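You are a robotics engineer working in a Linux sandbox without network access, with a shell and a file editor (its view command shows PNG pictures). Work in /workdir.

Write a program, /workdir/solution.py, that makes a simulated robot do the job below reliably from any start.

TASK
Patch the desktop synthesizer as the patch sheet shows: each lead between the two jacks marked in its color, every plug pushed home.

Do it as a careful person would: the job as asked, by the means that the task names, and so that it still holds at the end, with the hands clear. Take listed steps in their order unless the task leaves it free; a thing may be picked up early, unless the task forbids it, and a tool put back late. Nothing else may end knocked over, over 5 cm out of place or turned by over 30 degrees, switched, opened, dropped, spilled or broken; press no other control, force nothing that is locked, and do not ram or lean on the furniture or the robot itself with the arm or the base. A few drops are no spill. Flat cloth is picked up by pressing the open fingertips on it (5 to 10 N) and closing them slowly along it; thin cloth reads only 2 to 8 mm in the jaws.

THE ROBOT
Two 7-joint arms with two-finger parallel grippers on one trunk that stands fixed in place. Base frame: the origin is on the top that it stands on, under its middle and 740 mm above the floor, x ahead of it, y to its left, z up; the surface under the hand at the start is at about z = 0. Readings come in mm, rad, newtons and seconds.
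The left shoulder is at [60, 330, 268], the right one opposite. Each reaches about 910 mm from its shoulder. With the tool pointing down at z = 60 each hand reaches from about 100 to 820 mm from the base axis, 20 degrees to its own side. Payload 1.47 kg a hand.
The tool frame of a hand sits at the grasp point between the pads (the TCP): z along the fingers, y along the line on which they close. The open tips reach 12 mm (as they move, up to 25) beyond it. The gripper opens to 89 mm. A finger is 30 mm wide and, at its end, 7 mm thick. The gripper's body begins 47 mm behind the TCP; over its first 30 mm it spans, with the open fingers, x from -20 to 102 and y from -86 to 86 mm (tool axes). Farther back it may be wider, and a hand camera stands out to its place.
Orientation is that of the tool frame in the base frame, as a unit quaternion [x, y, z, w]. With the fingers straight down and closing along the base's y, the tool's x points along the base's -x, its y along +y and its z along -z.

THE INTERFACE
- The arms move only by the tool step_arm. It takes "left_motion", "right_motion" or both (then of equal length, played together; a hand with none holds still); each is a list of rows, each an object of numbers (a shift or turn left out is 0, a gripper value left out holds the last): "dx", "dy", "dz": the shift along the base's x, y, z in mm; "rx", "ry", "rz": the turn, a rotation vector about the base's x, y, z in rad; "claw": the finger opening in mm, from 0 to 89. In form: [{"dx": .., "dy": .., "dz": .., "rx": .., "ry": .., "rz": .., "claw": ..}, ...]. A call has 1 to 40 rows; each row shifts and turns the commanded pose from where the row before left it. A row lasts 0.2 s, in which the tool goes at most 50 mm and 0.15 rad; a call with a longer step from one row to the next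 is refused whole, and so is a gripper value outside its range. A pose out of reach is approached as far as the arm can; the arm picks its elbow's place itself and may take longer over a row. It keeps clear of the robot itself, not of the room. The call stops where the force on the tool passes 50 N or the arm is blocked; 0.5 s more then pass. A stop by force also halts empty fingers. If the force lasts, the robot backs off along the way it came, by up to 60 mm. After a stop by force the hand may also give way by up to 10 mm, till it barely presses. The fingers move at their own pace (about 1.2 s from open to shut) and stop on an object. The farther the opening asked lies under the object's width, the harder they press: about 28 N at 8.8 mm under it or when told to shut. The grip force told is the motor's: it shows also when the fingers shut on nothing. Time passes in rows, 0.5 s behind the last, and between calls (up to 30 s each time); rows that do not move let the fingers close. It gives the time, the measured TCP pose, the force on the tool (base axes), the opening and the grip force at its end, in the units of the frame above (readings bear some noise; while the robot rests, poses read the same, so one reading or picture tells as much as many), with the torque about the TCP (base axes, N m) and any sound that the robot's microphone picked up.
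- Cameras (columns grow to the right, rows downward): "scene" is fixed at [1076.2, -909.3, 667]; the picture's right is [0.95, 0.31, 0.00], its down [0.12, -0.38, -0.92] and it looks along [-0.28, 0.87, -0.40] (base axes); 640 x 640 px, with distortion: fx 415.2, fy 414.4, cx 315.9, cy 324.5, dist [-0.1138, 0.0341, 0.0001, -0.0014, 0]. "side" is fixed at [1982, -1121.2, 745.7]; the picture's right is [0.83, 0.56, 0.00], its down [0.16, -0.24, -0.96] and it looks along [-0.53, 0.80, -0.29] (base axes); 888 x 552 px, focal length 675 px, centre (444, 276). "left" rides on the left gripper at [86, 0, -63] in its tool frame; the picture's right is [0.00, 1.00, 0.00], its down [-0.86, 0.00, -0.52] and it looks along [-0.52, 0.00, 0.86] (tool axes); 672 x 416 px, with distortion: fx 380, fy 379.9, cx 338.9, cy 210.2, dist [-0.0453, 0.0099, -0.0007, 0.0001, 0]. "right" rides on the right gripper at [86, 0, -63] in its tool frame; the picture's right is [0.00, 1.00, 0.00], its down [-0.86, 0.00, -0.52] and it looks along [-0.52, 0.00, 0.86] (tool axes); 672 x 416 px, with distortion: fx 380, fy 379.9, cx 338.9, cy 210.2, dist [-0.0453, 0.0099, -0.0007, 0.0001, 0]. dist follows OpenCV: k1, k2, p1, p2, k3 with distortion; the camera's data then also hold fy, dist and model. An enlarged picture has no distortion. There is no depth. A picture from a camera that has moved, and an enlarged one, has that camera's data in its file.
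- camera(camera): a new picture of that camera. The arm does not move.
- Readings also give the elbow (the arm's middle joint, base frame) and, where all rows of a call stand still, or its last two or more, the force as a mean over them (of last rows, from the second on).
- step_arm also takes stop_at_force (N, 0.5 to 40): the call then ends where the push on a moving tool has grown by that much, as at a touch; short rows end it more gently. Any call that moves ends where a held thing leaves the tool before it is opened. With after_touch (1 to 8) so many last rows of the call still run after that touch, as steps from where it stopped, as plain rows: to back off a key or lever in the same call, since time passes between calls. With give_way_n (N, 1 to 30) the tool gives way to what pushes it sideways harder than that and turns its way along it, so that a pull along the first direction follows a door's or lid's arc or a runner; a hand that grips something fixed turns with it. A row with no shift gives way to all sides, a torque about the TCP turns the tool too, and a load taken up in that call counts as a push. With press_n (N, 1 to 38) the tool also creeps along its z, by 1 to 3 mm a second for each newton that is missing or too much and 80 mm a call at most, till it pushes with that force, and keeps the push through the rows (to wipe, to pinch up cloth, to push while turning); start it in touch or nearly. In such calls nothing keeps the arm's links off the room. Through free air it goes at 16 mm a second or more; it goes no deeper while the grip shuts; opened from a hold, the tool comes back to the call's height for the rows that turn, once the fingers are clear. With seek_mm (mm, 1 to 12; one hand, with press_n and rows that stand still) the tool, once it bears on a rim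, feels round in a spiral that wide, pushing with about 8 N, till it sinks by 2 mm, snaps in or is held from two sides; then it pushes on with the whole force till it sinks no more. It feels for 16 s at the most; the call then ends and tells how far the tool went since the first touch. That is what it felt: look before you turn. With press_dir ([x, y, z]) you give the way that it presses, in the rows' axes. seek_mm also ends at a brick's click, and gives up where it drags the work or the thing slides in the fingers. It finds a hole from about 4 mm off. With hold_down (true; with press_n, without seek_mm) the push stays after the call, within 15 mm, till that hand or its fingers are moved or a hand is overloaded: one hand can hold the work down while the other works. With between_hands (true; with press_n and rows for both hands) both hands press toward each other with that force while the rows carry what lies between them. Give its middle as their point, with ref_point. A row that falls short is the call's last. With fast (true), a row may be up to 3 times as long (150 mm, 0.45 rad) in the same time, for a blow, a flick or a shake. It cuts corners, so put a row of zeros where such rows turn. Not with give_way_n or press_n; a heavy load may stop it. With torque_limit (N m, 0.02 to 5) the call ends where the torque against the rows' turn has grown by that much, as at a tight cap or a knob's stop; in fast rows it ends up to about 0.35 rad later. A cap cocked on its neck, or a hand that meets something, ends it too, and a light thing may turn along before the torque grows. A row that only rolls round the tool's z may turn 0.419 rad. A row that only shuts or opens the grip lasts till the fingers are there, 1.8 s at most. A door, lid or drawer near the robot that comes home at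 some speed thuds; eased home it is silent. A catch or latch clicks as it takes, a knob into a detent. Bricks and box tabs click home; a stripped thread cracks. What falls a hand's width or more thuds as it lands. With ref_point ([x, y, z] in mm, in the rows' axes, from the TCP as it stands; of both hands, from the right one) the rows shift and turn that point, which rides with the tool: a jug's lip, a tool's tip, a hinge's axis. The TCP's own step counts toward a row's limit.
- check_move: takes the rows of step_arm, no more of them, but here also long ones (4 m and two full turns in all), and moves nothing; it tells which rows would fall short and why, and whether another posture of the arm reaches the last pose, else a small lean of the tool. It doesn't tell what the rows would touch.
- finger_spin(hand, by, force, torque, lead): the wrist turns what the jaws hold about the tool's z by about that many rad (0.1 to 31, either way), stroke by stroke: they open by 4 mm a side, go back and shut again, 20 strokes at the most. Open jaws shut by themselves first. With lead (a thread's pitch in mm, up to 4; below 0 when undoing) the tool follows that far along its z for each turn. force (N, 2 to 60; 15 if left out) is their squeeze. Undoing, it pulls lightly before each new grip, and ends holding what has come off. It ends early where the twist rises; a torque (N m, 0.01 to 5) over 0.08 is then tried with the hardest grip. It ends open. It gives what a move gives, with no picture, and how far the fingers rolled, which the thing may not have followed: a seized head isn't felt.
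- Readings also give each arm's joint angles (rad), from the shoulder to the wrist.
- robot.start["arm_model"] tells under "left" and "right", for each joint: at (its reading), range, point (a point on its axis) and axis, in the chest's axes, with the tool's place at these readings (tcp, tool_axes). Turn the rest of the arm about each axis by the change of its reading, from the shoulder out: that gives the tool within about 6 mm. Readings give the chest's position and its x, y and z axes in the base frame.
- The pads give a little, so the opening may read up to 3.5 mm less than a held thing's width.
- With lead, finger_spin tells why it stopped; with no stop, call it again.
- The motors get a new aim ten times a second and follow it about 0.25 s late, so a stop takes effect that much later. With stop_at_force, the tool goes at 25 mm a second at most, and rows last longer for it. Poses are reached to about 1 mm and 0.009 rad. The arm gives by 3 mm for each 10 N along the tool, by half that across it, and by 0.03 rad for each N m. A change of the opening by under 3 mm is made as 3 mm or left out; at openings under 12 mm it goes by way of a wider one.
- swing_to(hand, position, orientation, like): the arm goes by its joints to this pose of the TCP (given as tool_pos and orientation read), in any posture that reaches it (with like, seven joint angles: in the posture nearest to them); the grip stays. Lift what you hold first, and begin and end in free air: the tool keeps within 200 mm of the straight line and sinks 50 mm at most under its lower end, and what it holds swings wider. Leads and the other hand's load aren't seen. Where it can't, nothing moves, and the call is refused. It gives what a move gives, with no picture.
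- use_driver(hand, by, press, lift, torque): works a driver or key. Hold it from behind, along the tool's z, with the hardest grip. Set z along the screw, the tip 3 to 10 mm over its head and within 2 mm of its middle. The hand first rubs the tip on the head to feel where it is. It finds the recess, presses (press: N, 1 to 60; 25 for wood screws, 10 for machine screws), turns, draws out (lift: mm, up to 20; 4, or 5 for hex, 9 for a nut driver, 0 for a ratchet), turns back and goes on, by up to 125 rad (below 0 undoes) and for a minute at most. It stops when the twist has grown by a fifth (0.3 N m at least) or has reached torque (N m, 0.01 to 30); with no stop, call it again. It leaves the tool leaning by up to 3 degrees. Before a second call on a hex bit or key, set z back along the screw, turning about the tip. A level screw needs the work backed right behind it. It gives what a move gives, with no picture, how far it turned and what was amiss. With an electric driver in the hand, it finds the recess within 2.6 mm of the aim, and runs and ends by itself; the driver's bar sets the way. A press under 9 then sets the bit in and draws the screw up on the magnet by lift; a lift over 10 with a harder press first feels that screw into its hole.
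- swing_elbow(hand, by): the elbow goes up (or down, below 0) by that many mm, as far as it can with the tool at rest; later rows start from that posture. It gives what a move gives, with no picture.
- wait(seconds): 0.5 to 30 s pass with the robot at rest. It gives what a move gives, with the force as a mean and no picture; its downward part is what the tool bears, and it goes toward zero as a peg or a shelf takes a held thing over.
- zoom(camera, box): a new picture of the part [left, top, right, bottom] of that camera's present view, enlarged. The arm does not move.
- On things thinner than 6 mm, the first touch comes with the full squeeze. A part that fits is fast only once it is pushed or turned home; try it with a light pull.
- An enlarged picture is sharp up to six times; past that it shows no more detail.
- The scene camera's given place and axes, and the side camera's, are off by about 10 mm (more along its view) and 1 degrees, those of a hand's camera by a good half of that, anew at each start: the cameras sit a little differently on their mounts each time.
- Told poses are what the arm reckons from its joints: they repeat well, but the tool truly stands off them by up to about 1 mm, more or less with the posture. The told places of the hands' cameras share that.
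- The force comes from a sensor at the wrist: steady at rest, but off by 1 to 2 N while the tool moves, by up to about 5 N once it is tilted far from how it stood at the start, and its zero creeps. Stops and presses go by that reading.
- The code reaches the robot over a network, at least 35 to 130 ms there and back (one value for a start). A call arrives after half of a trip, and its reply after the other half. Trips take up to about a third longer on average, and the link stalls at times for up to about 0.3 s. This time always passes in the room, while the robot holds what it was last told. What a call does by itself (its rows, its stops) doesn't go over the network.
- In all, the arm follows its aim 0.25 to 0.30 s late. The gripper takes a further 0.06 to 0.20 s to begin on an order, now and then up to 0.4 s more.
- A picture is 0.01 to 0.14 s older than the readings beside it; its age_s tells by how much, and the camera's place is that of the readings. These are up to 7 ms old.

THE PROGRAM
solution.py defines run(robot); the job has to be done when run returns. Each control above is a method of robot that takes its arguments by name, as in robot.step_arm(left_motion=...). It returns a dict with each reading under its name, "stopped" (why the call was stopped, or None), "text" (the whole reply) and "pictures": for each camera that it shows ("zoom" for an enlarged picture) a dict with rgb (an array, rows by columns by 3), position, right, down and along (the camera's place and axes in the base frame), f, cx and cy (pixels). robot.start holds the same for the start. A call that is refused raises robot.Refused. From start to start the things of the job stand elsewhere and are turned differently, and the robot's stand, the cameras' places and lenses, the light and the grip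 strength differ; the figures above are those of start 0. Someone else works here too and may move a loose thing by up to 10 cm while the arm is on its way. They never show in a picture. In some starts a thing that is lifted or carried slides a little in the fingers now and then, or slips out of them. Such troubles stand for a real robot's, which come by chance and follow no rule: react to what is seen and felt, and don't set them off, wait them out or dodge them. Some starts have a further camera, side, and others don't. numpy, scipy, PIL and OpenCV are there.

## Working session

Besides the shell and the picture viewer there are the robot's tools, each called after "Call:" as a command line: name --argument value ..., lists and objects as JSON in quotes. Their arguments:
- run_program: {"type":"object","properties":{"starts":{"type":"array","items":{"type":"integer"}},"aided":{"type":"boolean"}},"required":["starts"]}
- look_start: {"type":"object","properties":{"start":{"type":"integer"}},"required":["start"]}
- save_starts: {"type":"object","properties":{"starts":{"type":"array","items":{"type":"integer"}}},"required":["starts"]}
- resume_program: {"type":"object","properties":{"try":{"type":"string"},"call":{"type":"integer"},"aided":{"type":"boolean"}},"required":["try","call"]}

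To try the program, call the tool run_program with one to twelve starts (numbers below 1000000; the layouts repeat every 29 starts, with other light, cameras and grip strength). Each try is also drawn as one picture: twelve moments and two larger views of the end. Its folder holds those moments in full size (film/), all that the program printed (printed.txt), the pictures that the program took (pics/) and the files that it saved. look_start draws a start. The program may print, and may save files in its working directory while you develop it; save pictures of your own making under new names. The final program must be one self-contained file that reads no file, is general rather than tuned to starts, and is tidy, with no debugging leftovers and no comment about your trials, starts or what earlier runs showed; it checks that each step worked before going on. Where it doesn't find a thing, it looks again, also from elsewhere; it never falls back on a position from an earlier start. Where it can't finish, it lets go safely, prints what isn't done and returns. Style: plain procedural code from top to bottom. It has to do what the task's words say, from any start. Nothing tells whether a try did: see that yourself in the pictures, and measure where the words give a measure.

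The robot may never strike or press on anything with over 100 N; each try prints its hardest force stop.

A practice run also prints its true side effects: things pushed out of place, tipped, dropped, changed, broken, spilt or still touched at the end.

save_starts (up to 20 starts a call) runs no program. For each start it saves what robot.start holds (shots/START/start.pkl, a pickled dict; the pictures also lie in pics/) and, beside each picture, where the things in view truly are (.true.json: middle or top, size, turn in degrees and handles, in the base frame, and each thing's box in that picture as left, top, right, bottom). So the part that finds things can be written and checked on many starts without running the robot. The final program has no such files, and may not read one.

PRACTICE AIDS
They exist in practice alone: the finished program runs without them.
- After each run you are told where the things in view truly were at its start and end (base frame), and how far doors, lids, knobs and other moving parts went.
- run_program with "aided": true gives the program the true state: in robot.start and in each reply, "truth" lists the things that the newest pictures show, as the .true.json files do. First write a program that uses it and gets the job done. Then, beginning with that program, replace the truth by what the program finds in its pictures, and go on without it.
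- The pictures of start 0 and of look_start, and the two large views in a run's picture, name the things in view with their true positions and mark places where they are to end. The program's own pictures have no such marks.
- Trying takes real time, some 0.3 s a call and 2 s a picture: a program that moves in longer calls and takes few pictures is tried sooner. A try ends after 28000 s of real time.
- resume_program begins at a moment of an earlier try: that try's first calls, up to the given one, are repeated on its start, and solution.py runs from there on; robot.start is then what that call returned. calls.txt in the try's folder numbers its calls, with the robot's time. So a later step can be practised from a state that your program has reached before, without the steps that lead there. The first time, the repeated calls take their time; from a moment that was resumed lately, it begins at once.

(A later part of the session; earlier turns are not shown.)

```bash
cd /workdir && for s in 2 5 7 10 11; do echo "#### $s"; grep -E "TRIAL|caught|rock|stiff|UPRIGHT|SCAN" runs/029_start$s/log.txt | cut -c1-300 | sed -E 's/^ *[0-9.]+ +//; s/  +/ /g' | awk '/^TRIAL/{printf "\n"} {printf "%s ; ", $0}' ; echo; done
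```

```text
#### 2

TRIAL (0, 0) tilt 54 L 31.4 ; caught True sunk 4.94 ; rock [1.7 0.6] [-0.2 0.6 3.3] s6.4 ; stiff fz -1.1 [-2. 5.1 1.4] [ 0.3 -1.4 -0.7] ; UPRIGHT tilt 15 L 29.5 ; SCAN -0.1,-6.2:0.1 -0.7,-4.4:0.0 -0.1,-3.0:-0.1 0.2,-1.9:-0.1 0.2,-0.8:-0.6 -0.1,0.3:-1.2 0.4,1.3:-1.1 0.5,1.4:-0.7 -0.4,3.9:-0.3 0.5,4.2:-0.2 ; 
TRIAL [2. 0.] tilt 61 L 27.2 ; caught True sunk 0.83 ; rock [1.9 0.6] [-2.6 -1.2 2.5] s3.2 | [1.4 0.5] [4. 0.3 4.7] s4.1 | [1.9 0.7] [-1.7 -4.1 5.1] s4.4 | [3.2 0.7] [-5.3 0.1 4.9] s4.8 ; stiff fz -3.1 [-6.6 2.4 -3. ] [ 0.5 -0.6 -0.1] ; 
TRIAL [-3. 0.] tilt 52 L 31.8 ; caught False sunk 5.21 ; rock [-6.3 -2.7] [-0.4 -0.7 3.2] s5.2 ; stiff fz 0.0 [-0.5 -0.4 -0.1] [ 2.9 -3.1 -0.5] ; 
TRIAL [ 0. -2.5] tilt 7 L 27.4 ; caught False sunk 0.82 ; rock [ 0.1 -1.5] [0.2 0.2 5.2] s0.8 | [-2.5 -1.3] [ 1.3 -0.5 3. ] s0.7 | [0.1 1.4] [-1.8 -0.9 4.7] s0.8 | [4.7 0.4] [-0.3 2.5 2.8] s3.4 | [ 3.4 -0.4] [5.2 7.6 3.4] s4.5 | [ 3.4 -0.2] [4.2 3.7 4.9] s4.6 ; stiff fz -0.6 [-1.7 6.3 1.4] [ 1.7 -0.4 -0.1] ; 
TRIAL [0. 1.5] tilt 15 L 26.8 ; caught False sunk 2.89 ; rock [2.4 0.7] [0.9 0.7 3.1] s4.0 | [1. 0.5] [5.3 1.4 5. ] s4.4 | [1.4 1. ] [-0.1 -2.5 7.6] s5.1 ; stiff fz -6.1 [-8.9 1.5 -2.5] [ 1.1 -0.4 -0.2] ; 
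TRIAL [3.5 0. ] tilt 15 L 26.8 ; caught False sunk 0.19 ; rock [4.7 0.8] [-0.3 0.4 5.6] s0.2 | [1.2 1. ] [-0.4 -0.4 1.8] s1.6 | [2.6 1.8] [-5.2 -3.6 4.6] s1.0 | [6.1 1.1] [-4.5 -0.3 4.8] s1.7 | [5.2 0.5] [-0.2 3.3 1.9] s3.6 | [5.3 0.6] [-0.8 -2. 2.7] s3.8 ; stiff fz -0.8 [-4. 3.8 -2.1] [ 1.5 -1.2 -0.3] ; 
TRIAL [ 0. -1.] tilt 6 L 27.0 ; caught False sunk 1.61 ; rock [4. 0.7] [-1.8 -1.7 2.4] s2.5 | [3.5 0.8] [ 2.8 -0.1 4.7] s5.0 ; stiff fz -0.9 [-3.6 3.4 -1. ] [ 1.3 -0.8 -0.1] ; 
TRIAL [0. 1.] tilt 15 L 26.3 ; caught False sunk 3.07 ; rock [2.7 0.7] [-0.7 -0.5 3.7] s3.6 | [2.6 0.6] [4.3 0.5 4.9] s4.6 ; stiff fz -1.0 [-3.7 3.1 -2. ] [ 1.2 -1.7 -0. ] ; 
#### 5

TRIAL (0, 0) tilt 64 L 31.6 ; caught True sunk 6.10 ; rock [1.5 0.2] [1.8 1. 3.6] s9.0 ; stiff fz -3.3 [-5.1 3.9 -0.1] [ 0.7 -0.9 -0.4] ; UPRIGHT tilt 15 L 29.2 ; SCAN -6.4,0.0:0.2 -4.1,0.2:-0.0 -3.3,-0.0:-0.5 -2.0,0.4:-2.9 -1.7,0.4:-4.1 -0.4,0.0:-4.6 0.9,-0.1:-0.1 2.0,-0.3:-0.4 2.8,0.2:-0.2 3.3,-0.0:-0.2 ; 
TRIAL [2. 0.] tilt 61 L 27.6 ; caught True sunk 6.34 ; rock [3. 0.4] [3.4 2.2 4.9] s7.4 ; stiff fz -2.0 [-1.2 5. 1.2] [ 0.3 -0.7 -0.2] ; 
TRIAL [-3. 0.] tilt 14 L 25.0 ; caught False sunk 0.14 ; rock [-3. 0.3] [-0.6 0.5 3.3] s0.3 | [-6.5 -0.1] [ 0.7 -0.6 2.8] s-0.1 | [-3.7 1.8] [-1.8 -1.1 5. ] s0.2 | [-1.2 0.8] [-1.9 2.1 6.9] s0.2 | [-2.1 -1.7] [1.5 2. 5. ] s0.1 | [-2.7 -1. ] [ 0.3 -1. 5.2] s0.1 ; stiff fz -0.2 [ 0.3 -0.1 -0.1] [ 2.5 -3.3 -0.4] ; 
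TRIAL [ 0. -2.5] tilt 13 L 25.1 ; caught False sunk 0.31 ; rock [2.6 0.3] [0.1 0.4 0.2] s2.5 | [2. 0.2] [7.3 3.3 3.8] s6.4 ; stiff fz -3.6 [-3.3 6.4 -0. ] [ 0.5 -0.9 -0.2] ; 
TRIAL [0. 1.5] tilt 20 L 24.8 ; caught False sunk 1.56 ; rock [1. 0.4] [1.7 0.2 3.2] s4.5 ; stiff fz -1.5 [-3.7 4.3 0.8] [ 0.6 -0.7 -0.2] ; 
TRIAL [3.5 0. ] tilt 19 L 24.7 ; caught False sunk -0.07 ; rock [4.3 1. ] [0.3 1.6 7.4] s-0.1 | [0.2 1.1] [-0.4 -1.8 3.1] s1.1 | [1.1 1.4] [-4.4 -3.2 7.3] s1.1 | [4.1 1.1] [-6.4 -1.9 5.2] s1.1 | [3.2 0.4] [-2.2 1.9 1.7] s3.6 | [3. 0.4] [-1.9 -1.1 5.3] s4.1 ; stiff fz -3.4 [-4.2 2.4 -1.7] [ 1. -0.5 -0. ] ; 
TRIAL [ 0. -1.] tilt 13 L 24.7 ; caught False sunk 1.20 ; rock [3. 0.4] [-1.2 -1.6 3.3] s3.6 | [2.7 0.2] [ 4.7 -0.4 4.4] s6.0 ; stiff fz -4.7 [-7.1 2.4 -2.6] [ 0.9 -0.4 0.2] ; 
TRIAL [0. 1.] tilt 13 L 24.6 ; caught False sunk 2.70 ; rock [2.9 0.4] [ 0.1 -0.3 5.1] s4.8 ; stiff fz -3.4 [-6.7 3.8 -1.4] [ 0.4 -1. -0.4] ; 
#### 7

TRIAL (0, 0) tilt 48 L 30.0 ; caught True sunk 2.91 ; rock [ 0.7 -0.9] [0.5 2. 5.4] s4.1 | [-1.5 -1.3] [3.7 1.2 5. ] s4.3 | [-0.1 -0.2] [-0.8 -1.8 5.6] s3.9 | [ 2.6 -0.8] [-2.9 0.1 3.6] s4.4 | [ 1.2 -1.6] [1.2 2.6 3.1] s4.9 ; stiff fz -1.1 [-1.1 5.7 2.7] [ 0.5 -0.9 -0.5] ; UPRIGHT tilt 12 L 29.8 ; SCAN -6.2,-0.1:0.2 -4.9,-0.1:-1.9 -2.5,0.4:-1.5 -1.9,0.2:0.2 -0.4,-0.4:0.3 -0.5,0.1:0.3 0.3,-0.6:0.1 1.9,-0.2:0.1 3.5,-0.3:0.0 3.7,-0.2:0.1 ; 
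TRIAL [0. 1.5] tilt 59 L 27.7 ; caught True sunk 1.40 ; rock [2.5 0.2] [-0.7 -1.2 3. ] s1.4 | [-0.9 1. ] [1.8 0.9 3.7] s2.3 | [1.6 3.8] [-0.2 1.3 7. ] s2.5 | [3.8 3.2] [-3.7 1.9 4.3] s2.4 | [ 2.5 -1.2] [0.3 0. 0.4] s2.6 | [1.7 0.4] [-0.2 -1.1 2.8] s3.2 ; stiff fz -0.1 [-0.1 0.2 -0.1] [ 3.1 -2.8 0.1] ; 
TRIAL [3.5 0. ] tilt 50 L 27.8 ; caught True sunk 3.49 ; rock [ 5. -1.5] [0.5 0.6 4.6] s4.3 | [ 2.4 -1.2] [3.1 1.2 5.3] s4.9 ; stiff fz -0.5 [-3.6 1.8 -0.9] [ 1.6 -0.3 0.3] ; 
TRIAL [ 0. -1.] tilt 51 L 25.3 ; caught True sunk -0.18 ; rock [ 0.3 -0.9] [-1.3 -0.2 3.1] s0.6 | [-1.2 -1.1] [2.9 1.8 5.2] s2.6 | [ 0.2 -0.2] [-1.8 -2.6 5.9] s3.2 | [ 3.1 -0.5] [-3.3 -0.6 2.7] s3.3 | [ 2.2 -1.2] [2.5 4.1 4.5] s4.3 | [ 2. -1.3] [2.7 0. 4.5] s4.3 ; stiff fz -0.9 [-5. 3.1 -1.6] [ 0.9 -0.4 0.2] ; 
TRIAL [0. 1.] tilt 36 L 24.5 ; caught True sunk 2.71 ; rock [ 1.4 -0.8] [0.8 1.1 4.4] s3.6 | [-0.5 -1.3] [4.7 1.3 3.4] s3.9 | [ 0.6 -0.7] [-1.8 -3. 4.3] s3.9 | [ 2.1 -0.8] [-3.9 0.8 5.4] s4.2 | [ 1.5 -1.3] [0.3 3. 0.9] s4.7 ; stiff fz -3.8 [-1.7 8.8 3. ] [ 0.5 -1. -0.5] ; 
TRIAL [ 0. -1.5] tilt 43 L 23.2 ; caught True sunk 1.97 ; rock [ 1.1 -2.3] [0.4 1.6 4.7] s1.9 | [-2.2 -3.3] [0.8 1.1 4.6] s2.4 | [ 0.3 -0.9] [-0.8 0.1 6.6] s2.6 | [ 3.9 -2.3] [-2. 1.2 4.1] s2.6 | [ 1.1 -5.5] [0.3 0.2 1.1] s3.2 | [ 0.9 -5. ] [-0.2 -1.8 4.6] s3.0 ; stiff fz 0.2 [-0.1 -0.1 -0.1] [ 2.5 -3.4 -0.7] ; 
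TRIAL [0. 2.] tilt 51 L 22.9 ; caught False sunk 3.75 ; rock [-0.9 1.5] [1. 1.8 4.7] s3.9 | [-5.5 2.1] [0.8 0.6 2.9] s4.5 | [-2.9 3.4] [-2.2 -1.4 5.5] s4.3 | [0.8 2.6] [-3.4 -0.4 2.4] s4.8 ; stiff fz -0.1 [-1.2 1.7 -0.7] [ 1.7 -1.3 -0.3] ; 
TRIAL [2. 0.] tilt 58 L 22.9 ; caught True sunk 3.16 ; rock [2.2 0.5] [-0.5 -0.1 3.1] s3.8 | [-1.3 0.7] [0.4 0.7 5.9] s4.6 ; stiff fz 0.1 [0.1 0.1 0.1] [ 3.2 -2.5 0.3] ; 
#### 10

TRIAL (0, 0) tilt 54 L 31.4 ; caught True sunk 0.58 ; rock [2.1 0.4] [1.7 0.4 4.1] s4.1 | [-0.5 0. ] [4. 0.5 4.6] s4.4 | [0.5 0.6] [-0.9 -2. 5. ] s4.5 | [2.5 0.2] [-3.4 0.2 4.6] s4.5 ; stiff fz 1.5 [-3.7 2.6 -0.8] [ 0.9 -0.6 0.2] ; UPRIGHT tilt 31 L 32.7 ; SCAN -0.2,-5.7:-0.0 0.3,-4.4:-0.2 -0.8,-2.8:-0.2 -0.3,-2.1:-0.3 -0.4,-1.2:-0.5 -0.2,-0.3:-0.5 0.2,1.1:-0.3 0.6,1.9:-0.2 0.8,3.4:-0.4 0.4,4.1:-0.1 ; 
TRIAL [0. 1.5] tilt 62 L 28.5 ; caught True sunk 8.61 ; rock [0. 6.4] [-0.3 1.7 4.5] s10.1 ; stiff fz 0.0 [-0. 2. 0.2] [ 3.3 -2.1 0.8] ; 
TRIAL [3.5 0. ] tilt 74 L 29.8 ; caught False sunk 12.97 ; rock [-7.9 -0.4] [0.8 0.1 5.4] s13.2 ; stiff fz 0.2 [0.1 0.9 0.2] [ 2.9 -2.3 0.3] ; 
TRIAL [ 0. -1.] tilt 75 L 29.5 ; caught True sunk 10.28 ; rock [-0.3 5.9] [-0.5 0.9 3.1] s12.8 ; stiff fz -0.2 [-0.1 2.3 0. ] [ 3.3 -2.8 -0.8] ; 
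TRIAL [0. 1.] tilt 75 L 28.8 ; caught True sunk 11.75 ; rock [0.5 8.8] [0.7 0.9 3.7] s14.2 ; stiff fz -0.1 [0.3 0.4 0.2] [ 3.6 -2.3 1. ] ; 
TRIAL [ 0. -1.5] tilt 79 L 29.2 ; 
#### 11

TRIAL (0, 0) tilt 50 L 31.9 ; caught True sunk 5.61 ; rock [ 1.6 -0.4] [ 2.4 -0.1 3.9] s9.1 ; stiff fz -4.1 [-4.4 4.3 -1.8] [ 1. -0.6 -0. ] ; UPRIGHT tilt 10 L 30.4 ; SCAN -5.9,0.1:-2.8 -3.8,-0.5:-2.0 -3.3,-0.5:-0.8 -1.9,-0.1:-0.2 -0.8,0.4:-0.3 -0.1,0.3:-0.4 0.8,0.2:-0.4 2.2,0.3:-0.2 2.7,0.2:-0.4 4.3,0.8:-0.6 ; 
TRIAL [2. 0.] tilt 64 L 26.9 ; caught True sunk 8.37 ; rock [1.4 3.6] [0.9 0.2 2. ] s10.2 ; stiff fz 0.4 [ 0. 1.1 -0.1] [ 3.8 -2.1 0.1] ; 
TRIAL [-3. 0.] tilt 70 L 25.9 ; caught True sunk 10.19 ; rock [-2.2 0.5] [0.6 1.1 2.9] s10.5 ; stiff fz 0.0 [0. 0.5 0.2] [ 3.4 -2.2 -0.2] ; 
TRIAL [ 0. -2.5] tilt 75 L 26.3 ; caught False sunk 11.16 ; rock [-7.5 -1.9] [1.5 1.4 5.4] s11.3 ; stiff fz 0.0 [ 0. 0.1 -0. ] [ 2.8 -3.3 0.4] ; 
TRIAL [0. 1.5] tilt 76 L 26.6 ; caught True sunk 11.69 ; rock [0.3 4.9] [0.8 0.1 2. ] s12.5 ; stiff fz -0.1 [-0.2 -0. -0.1] [ 3.3 -3. -0. ] ; 
TRIAL [3.5 0. ] tilt 76 L 25.8 ; caught True sunk 11.04 ; rock [1.1 8.8] [0. 0. 0.] s12.3 ; stiff fz 0.0 [0.6 0.4 0.2] [ 3.6 -3.2 -0.2] ; 
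TRIAL [ 0. -1.] tilt 80 L 26.1 ; caught True sunk 12.74 ; rock [-1.1 4.3] [-0.1 -0.1 0.2] s13.2 ; stiff fz 0.2 [-0.1 0.3 -0.1] [ 3.1 -3.3 0.3] ; 
```

```bash
cd /workdir && cat src/i_plan.py
```

```text
# ---------------------------------------------------------------- planning a plug's way
#
# A plug is picked up lying, and so sits aslant in the fingers.  Its tip is set into the jack's mouth and the hand
# goes on over the jack, which stands the plug up.

def station_pose(station):
    axes = tool_axes(*station[1:])
    return station.place - axes @ FINGERTIPS, axes


def holding(point, place, axes):
    """The station that has this point of the tool at that place."""
    yaw, roll, pitch = Rotation.from_matrix(axes * [1, -1, -1]).as_euler("ZXY")
    return Station(place + axes @ (FINGERTIPS - point), yaw, -pitch, roll)


def station_now(hand):
    return holding(np.zeros(3), *pose_now(hand))


def raised(station, height):
    return station._replace(place=np.r_[station.place[:2], height])


def lifted(station, by):
    return raised(station, station.place[2] + by)


def foot_of(hand):
    return S.arms[hand].points[0] * [1, 1, 0]


def wrist_turn(hand, station):
    return wrap(station.yaw - yaw_of(station.place - foot_of(hand)))


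def way_through(hand, stations):
    """Stations in short steps; the way goes round the arms' feet and keeps the wrist off its stop."""
    feet, way = [foot_of(other_hand(hand)), foot_of(hand)], []
    for a, b in zip(stations, stations[1:]):
        first, last = (np.r_[wrist_turn(hand, s), s.lean, s.roll, np.linalg.norm((s.place - feet)[:, :2], axis=1).clip(0, 260)]
                       for s in (a, b))
        steps = int(np.ceil(max(np.linalg.norm(b.place - a.place) / 40, *np.abs(last - first)[:3] / [0.25, 0.15, 0.15], 1)))
        for share in np.arange(1, steps + 1) / steps:
            place, (wrist, lean, roll, *radii) = a.place + (b.place - a.place) * share, first + (last - first) * share
            for foot, radius in zip(feet, radii):
                out = (place - foot) * [1, 1, 0]
                place = place + unit(out) * max(0, radius - np.linalg.norm(out))
            way.append(Station(place, yaw_of(place - foot_of(hand)) + wrist, lean, roll))
    return way


def strain_at(hand, stations, count=12):
    """The least awkwardness with which the arm takes each station; infinite where it cannot."""
    arm = S.arms[hand]
    positions, axes = (np.repeat(part, count, 0) for part in zip(*map(station_pose, stations)))
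    q, good = solve_joints(arm, first_guesses(arm, positions, count), (positions, axes), 22)
    strain = np.full(len(q), np.inf)
    for rows in np.array_split(np.flatnonzero(good & (limit_margin(arm, q) > 0.14)), len(q) // 400 + 1):
        if len(rows):
            strain[rows] = np.where(clearance(arm, q[rows], PARKED) > 0, awkwardness(arm, q[rows]), np.inf)
    return strain.reshape(-1, count).min(1)


def follow(hand, tracks, stations):
    """Let the arm follow stations from each (first posture, present posture, worst awkwardness) that can."""
    first, q, worst = tracks
    arm = S.arms[hand]
    for station in stations:
        if len(q):
            q, reached = solve_joints(arm, q, station_pose(station), 5)
            good = reached & (limit_margin(arm, q) > 0.14) & (clearance(arm, q, PARKED) > 0)
            first, q, worst = first[good], q[good], np.maximum(worst, awkwardness(arm, q))[good]
    return first, q, worst


def present_track(hand):
    q = joints(hand)[None]
    return q, q, np.zeros(1)


def first_tracks(hand, pick, standing):
    """Postures over the plug, unlike each other, followed down to it; or only the present one."""
    over = raised(pick, HOVER_HEIGHT)
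    if standing:
        return follow(hand, present_track(hand), way_through(hand, [station_now(hand), over, pick]))
    starts = []
    for q in postures(S.arms[hand], station_pose(over), PARKED, ARCH_HEIGHT, 72) if gripper_fits(pick) else []:
        if all(np.abs(q - other).max() > 0.25 for other in starts):
            starts.append(q)
    starts = np.array(starts[:14]).reshape(-1, 7)
    return follow(hand, (starts, starts, np.zeros(len(starts))), way_through(hand, [over, pick]))


def gripper_spheres(station):
    position, axes = station_pose(station)
    spheres = np.array(FINGER_SPHERES + GRIPPER_SPHERES, float)
    return spheres[:, :3] @ axes.T + position, spheres[:, 3]


def gripper_fits(station, floor=0.0):
    centres, radii = gripper_spheres(station)
    return (np.minimum(room_at(centres), centres[:, 2] - floor) > radii).all()


def dip_of(plug):
    return np.arcsin(-plug.axis[2])


def seating_grips(plug, rolls):
    """The pads take only a short piece of the barrel, with their rear corner, so that it can turn."""
    place, dip = plug.point - (PINCH_TO_TIP - POINT_TO_TIP) * plug.axis, dip_of(plug)
    leans = {max(-0.1, np.pi / 2 - tilt - dip): cost for tilt, cost in GRIP_TILTS[::-1]}
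    grips = [SimpleNamespace(plug=plug, tilt=np.pi / 2 - dip - lean, cost=cost + 1.5 * abs(roll),
                             pick=holding(PINCH, place, turn(roll * plug.axis) @ tool_axes(yaw_of(plug.axis), lean)))
             for lean, cost in leans.items() if lean < 0.75 for roll in rolls]
    floor = plug.point[2] - BARREL_RADIUS - 15 * np.sin(max(dip, 0))
    return [grip for grip in grips if gripper_fits(grip.pick, floor - 0.5)]


def moving_grips(plug, rolls):
    """Grips that serve only to lay the plug elsewhere."""
    return [SimpleNamespace(plug=plug, tilt=np.pi / 2 - flip, cost=abs(lean) + 1.5 * abs(roll),
                            pick=holding(np.array([-22 * lean, 0, 19 + 6 * abs(lean) + 3 * abs(roll)]), plug.point,
                                         turn(roll * plug.axis) @ tool_axes(yaw_of(plug.axis) + flip, lean)))
            for flip in (0, np.pi) for lean in (0, 0.4, -0.4) for roll in rolls]


def mishaps(hand, station):
    """The cost of trying again, there, what has gone wrong before."""
    return sum(cost * (np.linalg.norm(old.place - station.place) / 30 + np.abs(wrap(old.yaw - station.yaw)) / spread
                       + (abs(old.lean - station.lean) + abs(old.roll - station.roll)) / 0.2 < 1)
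               for failed, old, cost, spread in S.mishaps if failed == hand)


def takings(grips, standing):
    """The grips that a hand can reach, each with that hand and its tracks."""
    found = [SimpleNamespace(plug=grip.plug, tilt=grip.tilt, pick=grip.pick, cost=grip.cost + mishaps(hand, grip.pick),
                             hand=hand, tracks=first_tracks(hand, grip.pick, standing))
             for hand in ([standing] if standing else HANDS) for grip in grips]
    return [taking for taking in found if len(taking.tracks[0])]


def jack_station(jack, yaw, back, height):
    """The pinch so far before the jack and so high over it."""
    place = to_base(S.synth, JACKS[jack] + UP * height) - back * heading(yaw)
    return holding(PINCH, place, tool_axes(yaw, -UPRIGHT_TILT))


def jack_mark(jack, yaw):
    return Station(to_base(S.synth, JACKS[jack]), yaw)


def seating_stations(jack, yaw):
    """Looking at the jack, with the tip in its mouth, and with the plug at home."""
    return [jack_station(jack, yaw, back, height) for back, height in ((19, 40), (21, 22), (0, PINCH_TO_TIP - PIN_LENGTH))]


def loose_count(colour):
    return sum(jack not in S.seated for jack in S.patch[colour])


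def seated_jack(colour):
    return next((jack for jack in S.patch[colour] if jack in S.seated), None)


def arch_points():
    """Points along the cables that rise from the seated plugs."""
    points, angle = [np.array([[9999.0, 0, 0]])], np.linspace(0, np.pi, 13)[:, None]
    for colour in set(S.seated.values()):
        ends = JACKS[[jack for jack in S.seated if S.seated[jack] == colour]]
        height = 0.45 * np.sqrt(max(CABLE_LENGTH ** 2 - (np.ptp(ends, axis=0) ** 2).sum(), 0)) if len(ends) == 2 else 30
        points.append(ends[0] + (ends[-1] - ends[0]) * (1 - np.cos(angle)) / 2 + UP * (35 + height * np.sin(angle)))
    return to_base(S.synth, np.concatenate(points))


def brushing(station, arches):
    """How much the gripper would push into the cables; the camera, which can hook them, counts most."""
    centres, radii = gripper_spheres(station)
    depth = radii + 15 - pair_distances(centres, arches).min(1)
    return np.maximum(depth, 0) @ [4 if sphere[0] > 50 else 1 for sphere in FINGER_SPHERES + GRIPPER_SPHERES] / 150


def hidden(station, jack, arches):
    """How near the seated plugs and their cables come to the camera's line of sight to the jack."""
    position, axes = station_pose(station)
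    sight = np.linspace(position + axes @ CAMERA_IN_TOOL, to_base(S.synth, JACKS[jack]), 20)
    things = np.concatenate([arches] + [to_base(S.synth, JACKS[[j]] + [[0, 0, 8], [0, 0, 22]]) for j in S.seated])
    return max(0, 18 - pair_distances(sight, things).min()) / 6


def hand_yaw(hand, station):
    """The station's yaw, counted on through the turn of the wrist."""
    return yaw_of(station.place - foot_of(hand)) + wrist_turn(hand, station)


def windings(hand, pick, last, anchor):
    """The cable leaves the fingers away from the camera: how far it has to go round them to its seated end,
    after the straight way and after the way round the other side of that end."""
    before, after = yaw_of(anchor - pick.place), yaw_of(anchor - last.place)
    sweep = wrap(after - before)
    angle = wrap(pick.yaw + np.pi - before) + hand_yaw(hand, last) - hand_yaw(hand, pick) - sweep
    return np.abs(angle), np.abs(angle + 2 * np.pi * np.sign(sweep)) + 0.5


def cable_cost(hand, pick, last, other_end, hanging):
    """A far plug that is not seated comes to lie as planned only if that is about behind the hand."""
    if hanging:
        angle = wrap(last.yaw + np.pi - yaw_of(other_end - last.place))
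        return np.interp(np.abs(angle), (0, 0.7, 1.25, 1.9, np.pi), (0, 0.1, 1, 5, 9))
    return (np.interp(np.minimum(*windings(hand, pick, last, other_end)), (0, 1.9, 2.6, 3.3, 6.5), (0, 0.25, 1, 3.5, 7))
            + 0.1 * np.abs(hand_yaw(hand, last) - hand_yaw(hand, pick)))


def remembered(key, work):
    """Work a thing out only once for each state of the panel."""
    key = key, frozenset(S.seated), tuple(np.round(S.synth.origin / 15))
    if key not in S.memory:
        S.memory[key] = work()
    return S.memory[key]


def jack_costs(hand, jack):
    """For each yaw at the jack: what the other cables have against it, and the arm's strain."""
    def work():
        stations, arches = [seating_stations(jack, yaw) for yaw in S.synth.yaw + JACK_YAWS], arch_points()
        cost = [brushing(home, arches) + hidden(first, jack, arches) if abs(wrist_turn(hand, home)) < 3.05 else np.inf
                for first, _, home in stations]
        strain = strain_at(hand, [station for three in stations for station in three[::2]])
        return np.array(cost), strain.reshape(-1, 2).max(1)

    return remembered((hand, "jack", jack), work)


def seating_costs(colour, hand, pick):
    """For each jack and each lie of the far plug: (jack, far plug, cost of each yaw till the lead is patched, strain)."""
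    anchor = seated_jack(colour)
    for jack in set(S.patch[colour]) - {anchor}:
        last = jack_mark(jack, S.synth.yaw + JACK_YAWS)
        cost, strain = jack_costs(hand, jack)
        ends = loose_ends(colour, jack) if anchor is None else [(0, lying_plug(to_base(S.synth, JACKS[anchor]), 0))]
        for further, far in ends if strain.min() < np.inf else []:
            cable = cable_cost(hand, pick, last, far.point, anchor is None)
            yield jack, far, cost + further + cable + mishaps(hand, last), strain


def feet_distance(points):
    return pair_distances(np.atleast_2d(points)[:, :2], np.array([foot_of(hand)[:2] for hand in HANDS])).min()


def table_margin(place):
    """How far the place lies within that part of the table on which things were seen."""
    return cv2.pointPolygonTest(S.table, place[:2], True)


def crowding(points, colour):
    """Grows as the points near the other leads that lie about."""
    others = [np.linspace(p[0].point, p[-1].point, 20) for c, p in S.lying.items() if c != colour and p]
    nearest = min([pair_distances(np.atleast_2d(points), line).min() for line in others], default=70)
    return max(0, 70 - nearest) / 30


def lying_plug(place, yaw, dip=LOOSE_END_DIP):
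    return SimpleNamespace(point=place, axis=np.cos(dip) * heading(yaw) - np.sin(dip) * UP, score=0)


def touchdown_of(plug):
    """Where a hanging plug's tip is set down, so that it is drawn a little before it lies like this."""
    return plug.point + (POINT_TO_TIP + 8) * heading(yaw_of(plug.axis)) - 9 * UP


def table_cost(plug):
    """What speaks against the plug's lying there on the table."""
    both = np.array([plug.point, touchdown_of(plug)])
    room, margin = room_at(both).min(), table_margin(both[1])
    if room < 35 or margin < 0 or feet_distance(both) < 105:
        return np.inf
    return max(0, 35 - margin) / 30 + max(0, 65 - room) / 30


def panel_cost(plug, colour):
    """And on the panel, where it is hard to see on a module of its own colour."""
    u = to_frame(S.synth, plug.point)[0]
    shades = MODULE_RGB[np.clip((u + [196, 216, 236]) // 54, 0, 7).astype(int)]
    alike = np.mean(unit(shades) @ unit(np.array(COLOURS[colour])) > 0.97)
    return 0.8 + 0.8 * alike + 2 * (colour == "white") if abs(u) < 175 else np.inf


def resting_places(jack, colour):
    """Where the loose plug may lie, on the table or the panel, while the other sits in the jack: (cost, plug)."""
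    hole, arches, places = to_base(S.synth, JACKS[jack]), arch_points(), []
    others = arches[np.linalg.norm((arches - hole)[:, :2], axis=1) > 5, :2]
    spots = [JACKS[jack] + LOOSE_END_REACH * heading(angle) for angle in np.radians(np.arange(0, 360, 10))]
    spots = [spot - PANEL_HEIGHT * UP for spot in spots if spot[1] < SYNTH_HALF[1]]
    spots += [np.array([JACKS[jack, 0] + way * LOOSE_END_REACH, -30, 0]) for way in (-1, 1)]
    for spot in spots:
        place = to_base(S.synth, spot + 9 * UP)
        plug = lying_plug(place, yaw_of(place - hole))
        cost = panel_cost(plug, colour) if spot[2] == 0 else table_cost(plug)
        gaps = pair_distances(np.linspace(hole, place, 8)[2:, :2], others).min(1, initial=999)
        if cost < np.inf and gaps[-1] > 70:
            places.append((cost + crowding(place, colour) + max(0, 35 - gaps.min()) / 20, plug))
    return places


def scattered_cost(colour, plug):
    """About what it would cost to go on from the plug, however it comes to lie round about there."""
    yaw, costs = yaw_of(plug.axis), []
    for shift, twist in (((0, 0), 0), ((5, 20), 0.3), ((-15, -20), -0.3)):
        grips = seating_grips(lying_plug(plug.point + turn(UP * yaw)[:, :2] @ shift, yaw + twist, dip_of(plug)), ROLLS[:3])
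        hopes = [grip.cost + (cost + np.maximum(strain, later)).min() for hand in (HANDS if grips else [])
                 for grip, strain in zip(grips, strain_at(hand, [grip.pick for grip in grips], 8)) if strain < np.inf
                 for _, _, cost, later in seating_costs(colour, hand, grip.pick)]
        costs.append(min(hopes + [HOPELESS * loose_count(colour)]))
    return np.mean(costs)


def outlook(colour, plug):
    """The same, but no less than a plan for the plug as it lies truly costs."""
    rough, worst = scattered_cost(colour, plug), 1.5 * HOPELESS * loose_count(colour)
    plan = best_seating(colour, [plug], None, 30) if rough < HOPELESS * loose_count(colour) else None
    return max(rough, plan.cost) if plan else worst


def loose_ends(colour, jack):
    """How the far plug could lie while the other sits in the jack: (cost till it is seated too, plug)."""
    def work():
        places = resting_places(jack, colour)
        seated, S.seated = S.seated, {**S.seated, jack: colour}
        ends = [(cost + outlook(colour, plug), plug) for cost, plug in places]
        S.seated = seated
        return ends

    return remembered(("ends", jack), work)


def carry_height(first, last, arches):
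    near = pair_distances(arches[:, :2], np.linspace(first, last, 12)[:, :2]).min(1) < 35
    return np.clip(arches[near, 2].max(initial=0) + 35, 135, 225)


def tethered_leg(hand, pick, last, anchor, arches):
    """From the pick to the last station, over the cables between, on that side of the seated end that winds least."""
    height, detour = carry_height(pick.place, last.place, arches), []
    if np.argmin(windings(hand, pick, last, anchor)):
        first, sweep = yaw_of(pick.place - anchor), wrap(yaw_of(last.place - anchor) - yaw_of(pick.place - anchor))
        for share in (1 / 3, 2 / 3):
            place = anchor + 55 * heading(first + share * (sweep - 2 * np.pi * np.sign(sweep)))
            yaw = (1 - share) * hand_yaw(hand, pick) + share * hand_yaw(hand, last)
            detour.append(raised(Station(place, yaw), max(height, 175)))
    nearer = pick._replace(place=pick.place + (anchor - pick.place) * (height - 110) / 450)
    return [pick, lifted(pick, 30), raised(nearer, max(height, pick.place[2] + 55)), *detour, raised(last, height), last]


def hanging_legs(pick, last, touchdown, arches, hanging_height):
    """From the pick to over the far plug's place, and from there, laying the lead down, to the last station."""
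    first = touchdown + HANGS_BEHIND * heading(last.yaw)
    height, level = carry_height(first, first + 0.75 * (last.place - first), arches), first[2] + HANGS_BELOW
    over = raised(Station(first, last.yaw), level + 30)
    drawn = raised(Station(first + 0.35 * (last.place - first), last.yaw), max(level - 35, height))
    return [[pick, lifted(pick, 30), raised(Station(pick.place - 60 * heading(pick.yaw), pick.yaw), hanging_height),
             raised(over, max(hanging_height, level + 30)), over],
            [over, raised(over, level), drawn, raised(last, height), last]]


def hanging_clear(way, arches):
    """Whether a lead that hangs from the fingers passes everything on the level part of the way."""
    top = max(s.place[2] for s in way)
    points = np.array([s.place - HANGS_BEHIND * heading(s.yaw) - UP * drop for s in way if s.place[2] > top - 1
                       for drop in (60, 130, 200, 255)])
    return min(room_at(points).min() - 25, feet_distance(points) - 90, pair_distances(points, arches).min() - 45) > 0


def seating_legs(taking, last, far, hanging, arches):
    """The legs of the way to the jack; a hanging lead is carried at the least height at which it passes everything."""
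    if not hanging:
        return [way_through(taking.hand, tethered_leg(taking.hand, taking.pick, last, far.point, arches))]
    for height in (345, 400, 470, 540):
        legs = [way_through(taking.hand, leg) for leg in hanging_legs(taking.pick, last, touchdown_of(far), arches, height)]
        if hanging_clear(legs[0], arches):
            return legs
    return None


def strains_cable(colour, taking, leg):
    """Whether the leg takes the plug farther from the lead's seated end than the cable allows."""
    if seated_jack(colour) is None:
        return False
    top = to_base(S.synth, JACKS[seated_jack(colour)] + 35 * UP)
    reach = np.linalg.norm([station.place - top for station in [taking.pick, *leg]], axis=1)
    return reach.max() > max(reach[0] + 8, CABLE_LENGTH)


def tried_out(colour, taking, legs, after, cost, **more):
    """The plan, if the cable allows its legs and the arm can follow them and the stations after them; or None."""
    if legs is None or strains_cable(colour, taking, legs[0]):
        return None
    first, _, worst = follow(taking.hand, taking.tracks, sum(legs, []) + way_through(taking.hand, after))
    if len(first) == 0:
        return None
    return SimpleNamespace(taking=taking, legs=legs, cost=cost + worst.min(), posture=first[worst.argmin()], **more)


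def cheapest(*plans):
    return min(filter(None, plans), key=lambda plan: plan.cost, default=None)


def seating_choices(colour, options):
    """Every way to seat a plug, as (hoped cost, cost without strain, taking, jack, the far plug, yaw)."""
    choices = []
    for taking in options:
        switch = 0.3 * (np.abs(joints(other_hand(taking.hand)) - PARKED).max() > 0.35)
        for jack, far, cost, strain in seating_costs(colour, taking.hand, taking.pick):
            cost = cost + switch + taking.cost
            hope = cost + np.maximum(strain, taking.tracks[2].min())
            choices += [(hope[k], cost[k], taking, jack, far, S.synth.yaw + JACK_YAWS[k]) for k in np.flatnonzero(hope < np.inf)]
    return sorted(choices, key=lambda choice: choice[0])


def plan_seating(colour, options, patience):
    """The best plan found to seat a plug after one of these takings, or None."""
    arches, hanging, best, tried = arch_points(), seated_jack(colour) is None, None, []
    for hope, cost, taking, jack, far, yaw in seating_choices(colour, options):
        if len(tried) > patience or best and (hope > best.cost - 0.1 or len(tried) > 40):
            break
        if tried.count((id(taking), jack, yaw)) < 3:
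            tried.append((id(taking), jack, yaw))
            seating = seating_stations(jack, yaw)
            legs = seating_legs(taking, seating[0], far, hanging, arches)
            best = cheapest(best, tried_out(colour, taking, legs, seating + [raised(seating[-1], HOVER_HEIGHT)], cost,
                                            jack=jack, yaw=yaw, laid=[far] * hanging))
    return best


def best_seating(colour, plugs, standing, patience):
    """Rolled grips are tried only where the straight ones give no easy plan."""
    best = None
    for rolls in (ROLLS[:1], ROLLS[1:3], ROLLS[3:]):
        if best is None or best.cost > 1.5 + 4 * abs(rolls[0]):
            grips = [grip for plug in plugs for grip in seating_grips(plug, rolls)]
            best = cheapest(best, plan_seating(colour, takings(grips, standing), patience))
    return best


def laying_places(colour, held):
    """Where to lay the held plug for a better pick: (cost till the lead is patched, plug).  A free lead trails after it."""
    if seated_jack(colour) is not None:
        return loose_ends(colour, seated_jack(colour))
    length, places = CABLE_LENGTH + 2 * POINT_TO_CABLE, []
    others = [plug.point for plug in S.lying[colour] if np.linalg.norm(plug.point - held.point) > 100]
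    far = np.r_[(others + [held.point - length * heading(yaw_of(held.axis))])[0][:2], 10]
    for angle in np.radians(np.arange(-180, 180, 10)):
        for drawn in (0, 60, 120):
            yaw = yaw_of(held.point - far) + angle
            plug = lying_plug(far + (length + drawn) * heading(yaw), yaw, 0)
            line = np.linspace(far, plug.point, 12)[2:]
            if room_at(line).min() > 5:
                places.append((table_cost(plug) + 0.3 * crowding(line, colour) + abs(angle), plug))
    places = [place for place in sorted(places, key=lambda place: place[0])[:15] if place[0] < np.inf]
    places.sort(key=lambda place: place[0] + scattered_cost(colour, place[1]))
    return [(cost + outlook(colour, plug), plug) for cost, plug in places[:5]]


def plan_laying(colour, options):
    """The best plan found to lay a plug down, after one of these takings, where it can be picked up well; or None."""
    best, before = None, S.laid_at[colour] + [plug.point for plug in S.lying[colour]]
    choices = [(cost + taking.cost + 2 * sum(np.linalg.norm(laid.point - old) < 45 for old in before), taking, laid)
               for held in {id(taking.plug): taking.plug for taking in options}.values()
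               for cost, laid in laying_places(colour, held) for taking in options if taking.plug is held]
    for cost, taking, laid in sorted(choices, key=lambda choice: choice[0] + choice[1].tracks[2].min())[:200]:
        if best and cost + taking.tracks[2].min() > best.cost - 0.1:
            break
        old, new = (tool_axes(yaw_of(plug.axis), -dip_of(plug)) for plug in (taking.plug, laid))
        position, axes = station_pose(taking.pick)
        down = holding((taking.plug.point - position) @ axes, laid.point + 7 * UP, new @ old.T @ axes)
        if gripper_fits(down):
            height = max(taking.pick.place[2] + 45, carry_height(taking.pick.place, down.place, arch_points()) - 25)
            after = [lifted(down, 25), down, raised(down, HOVER_HEIGHT)]
            leg = way_through(taking.hand, [taking.pick, raised(taking.pick, height), raised(down, height), after[0]])
            best = cheapest(best, tried_out(colour, taking, [leg], after, cost, jack=None, laid=[laid]))
    return best


def choose_plan(colour, plugs, standing=None):
    """Seat a plug if that is easy enough, else lay it down better; the more often it was moved, the less picky."""
    seating = best_seating(colour, plugs, standing, 250)
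    if seating and seating.cost < 6 + 2 * len(S.laid_at[colour]):
        return seating
    for rolls in (ROLLS[:1], ROLLS[1:]):
        laying = plan_laying(colour, takings([g for plug in plugs for g in moving_grips(plug, rolls)], standing))
        if laying:
            return laying if seating is None or laying.cost < seating.cost - 1 else seating
    return seating
```

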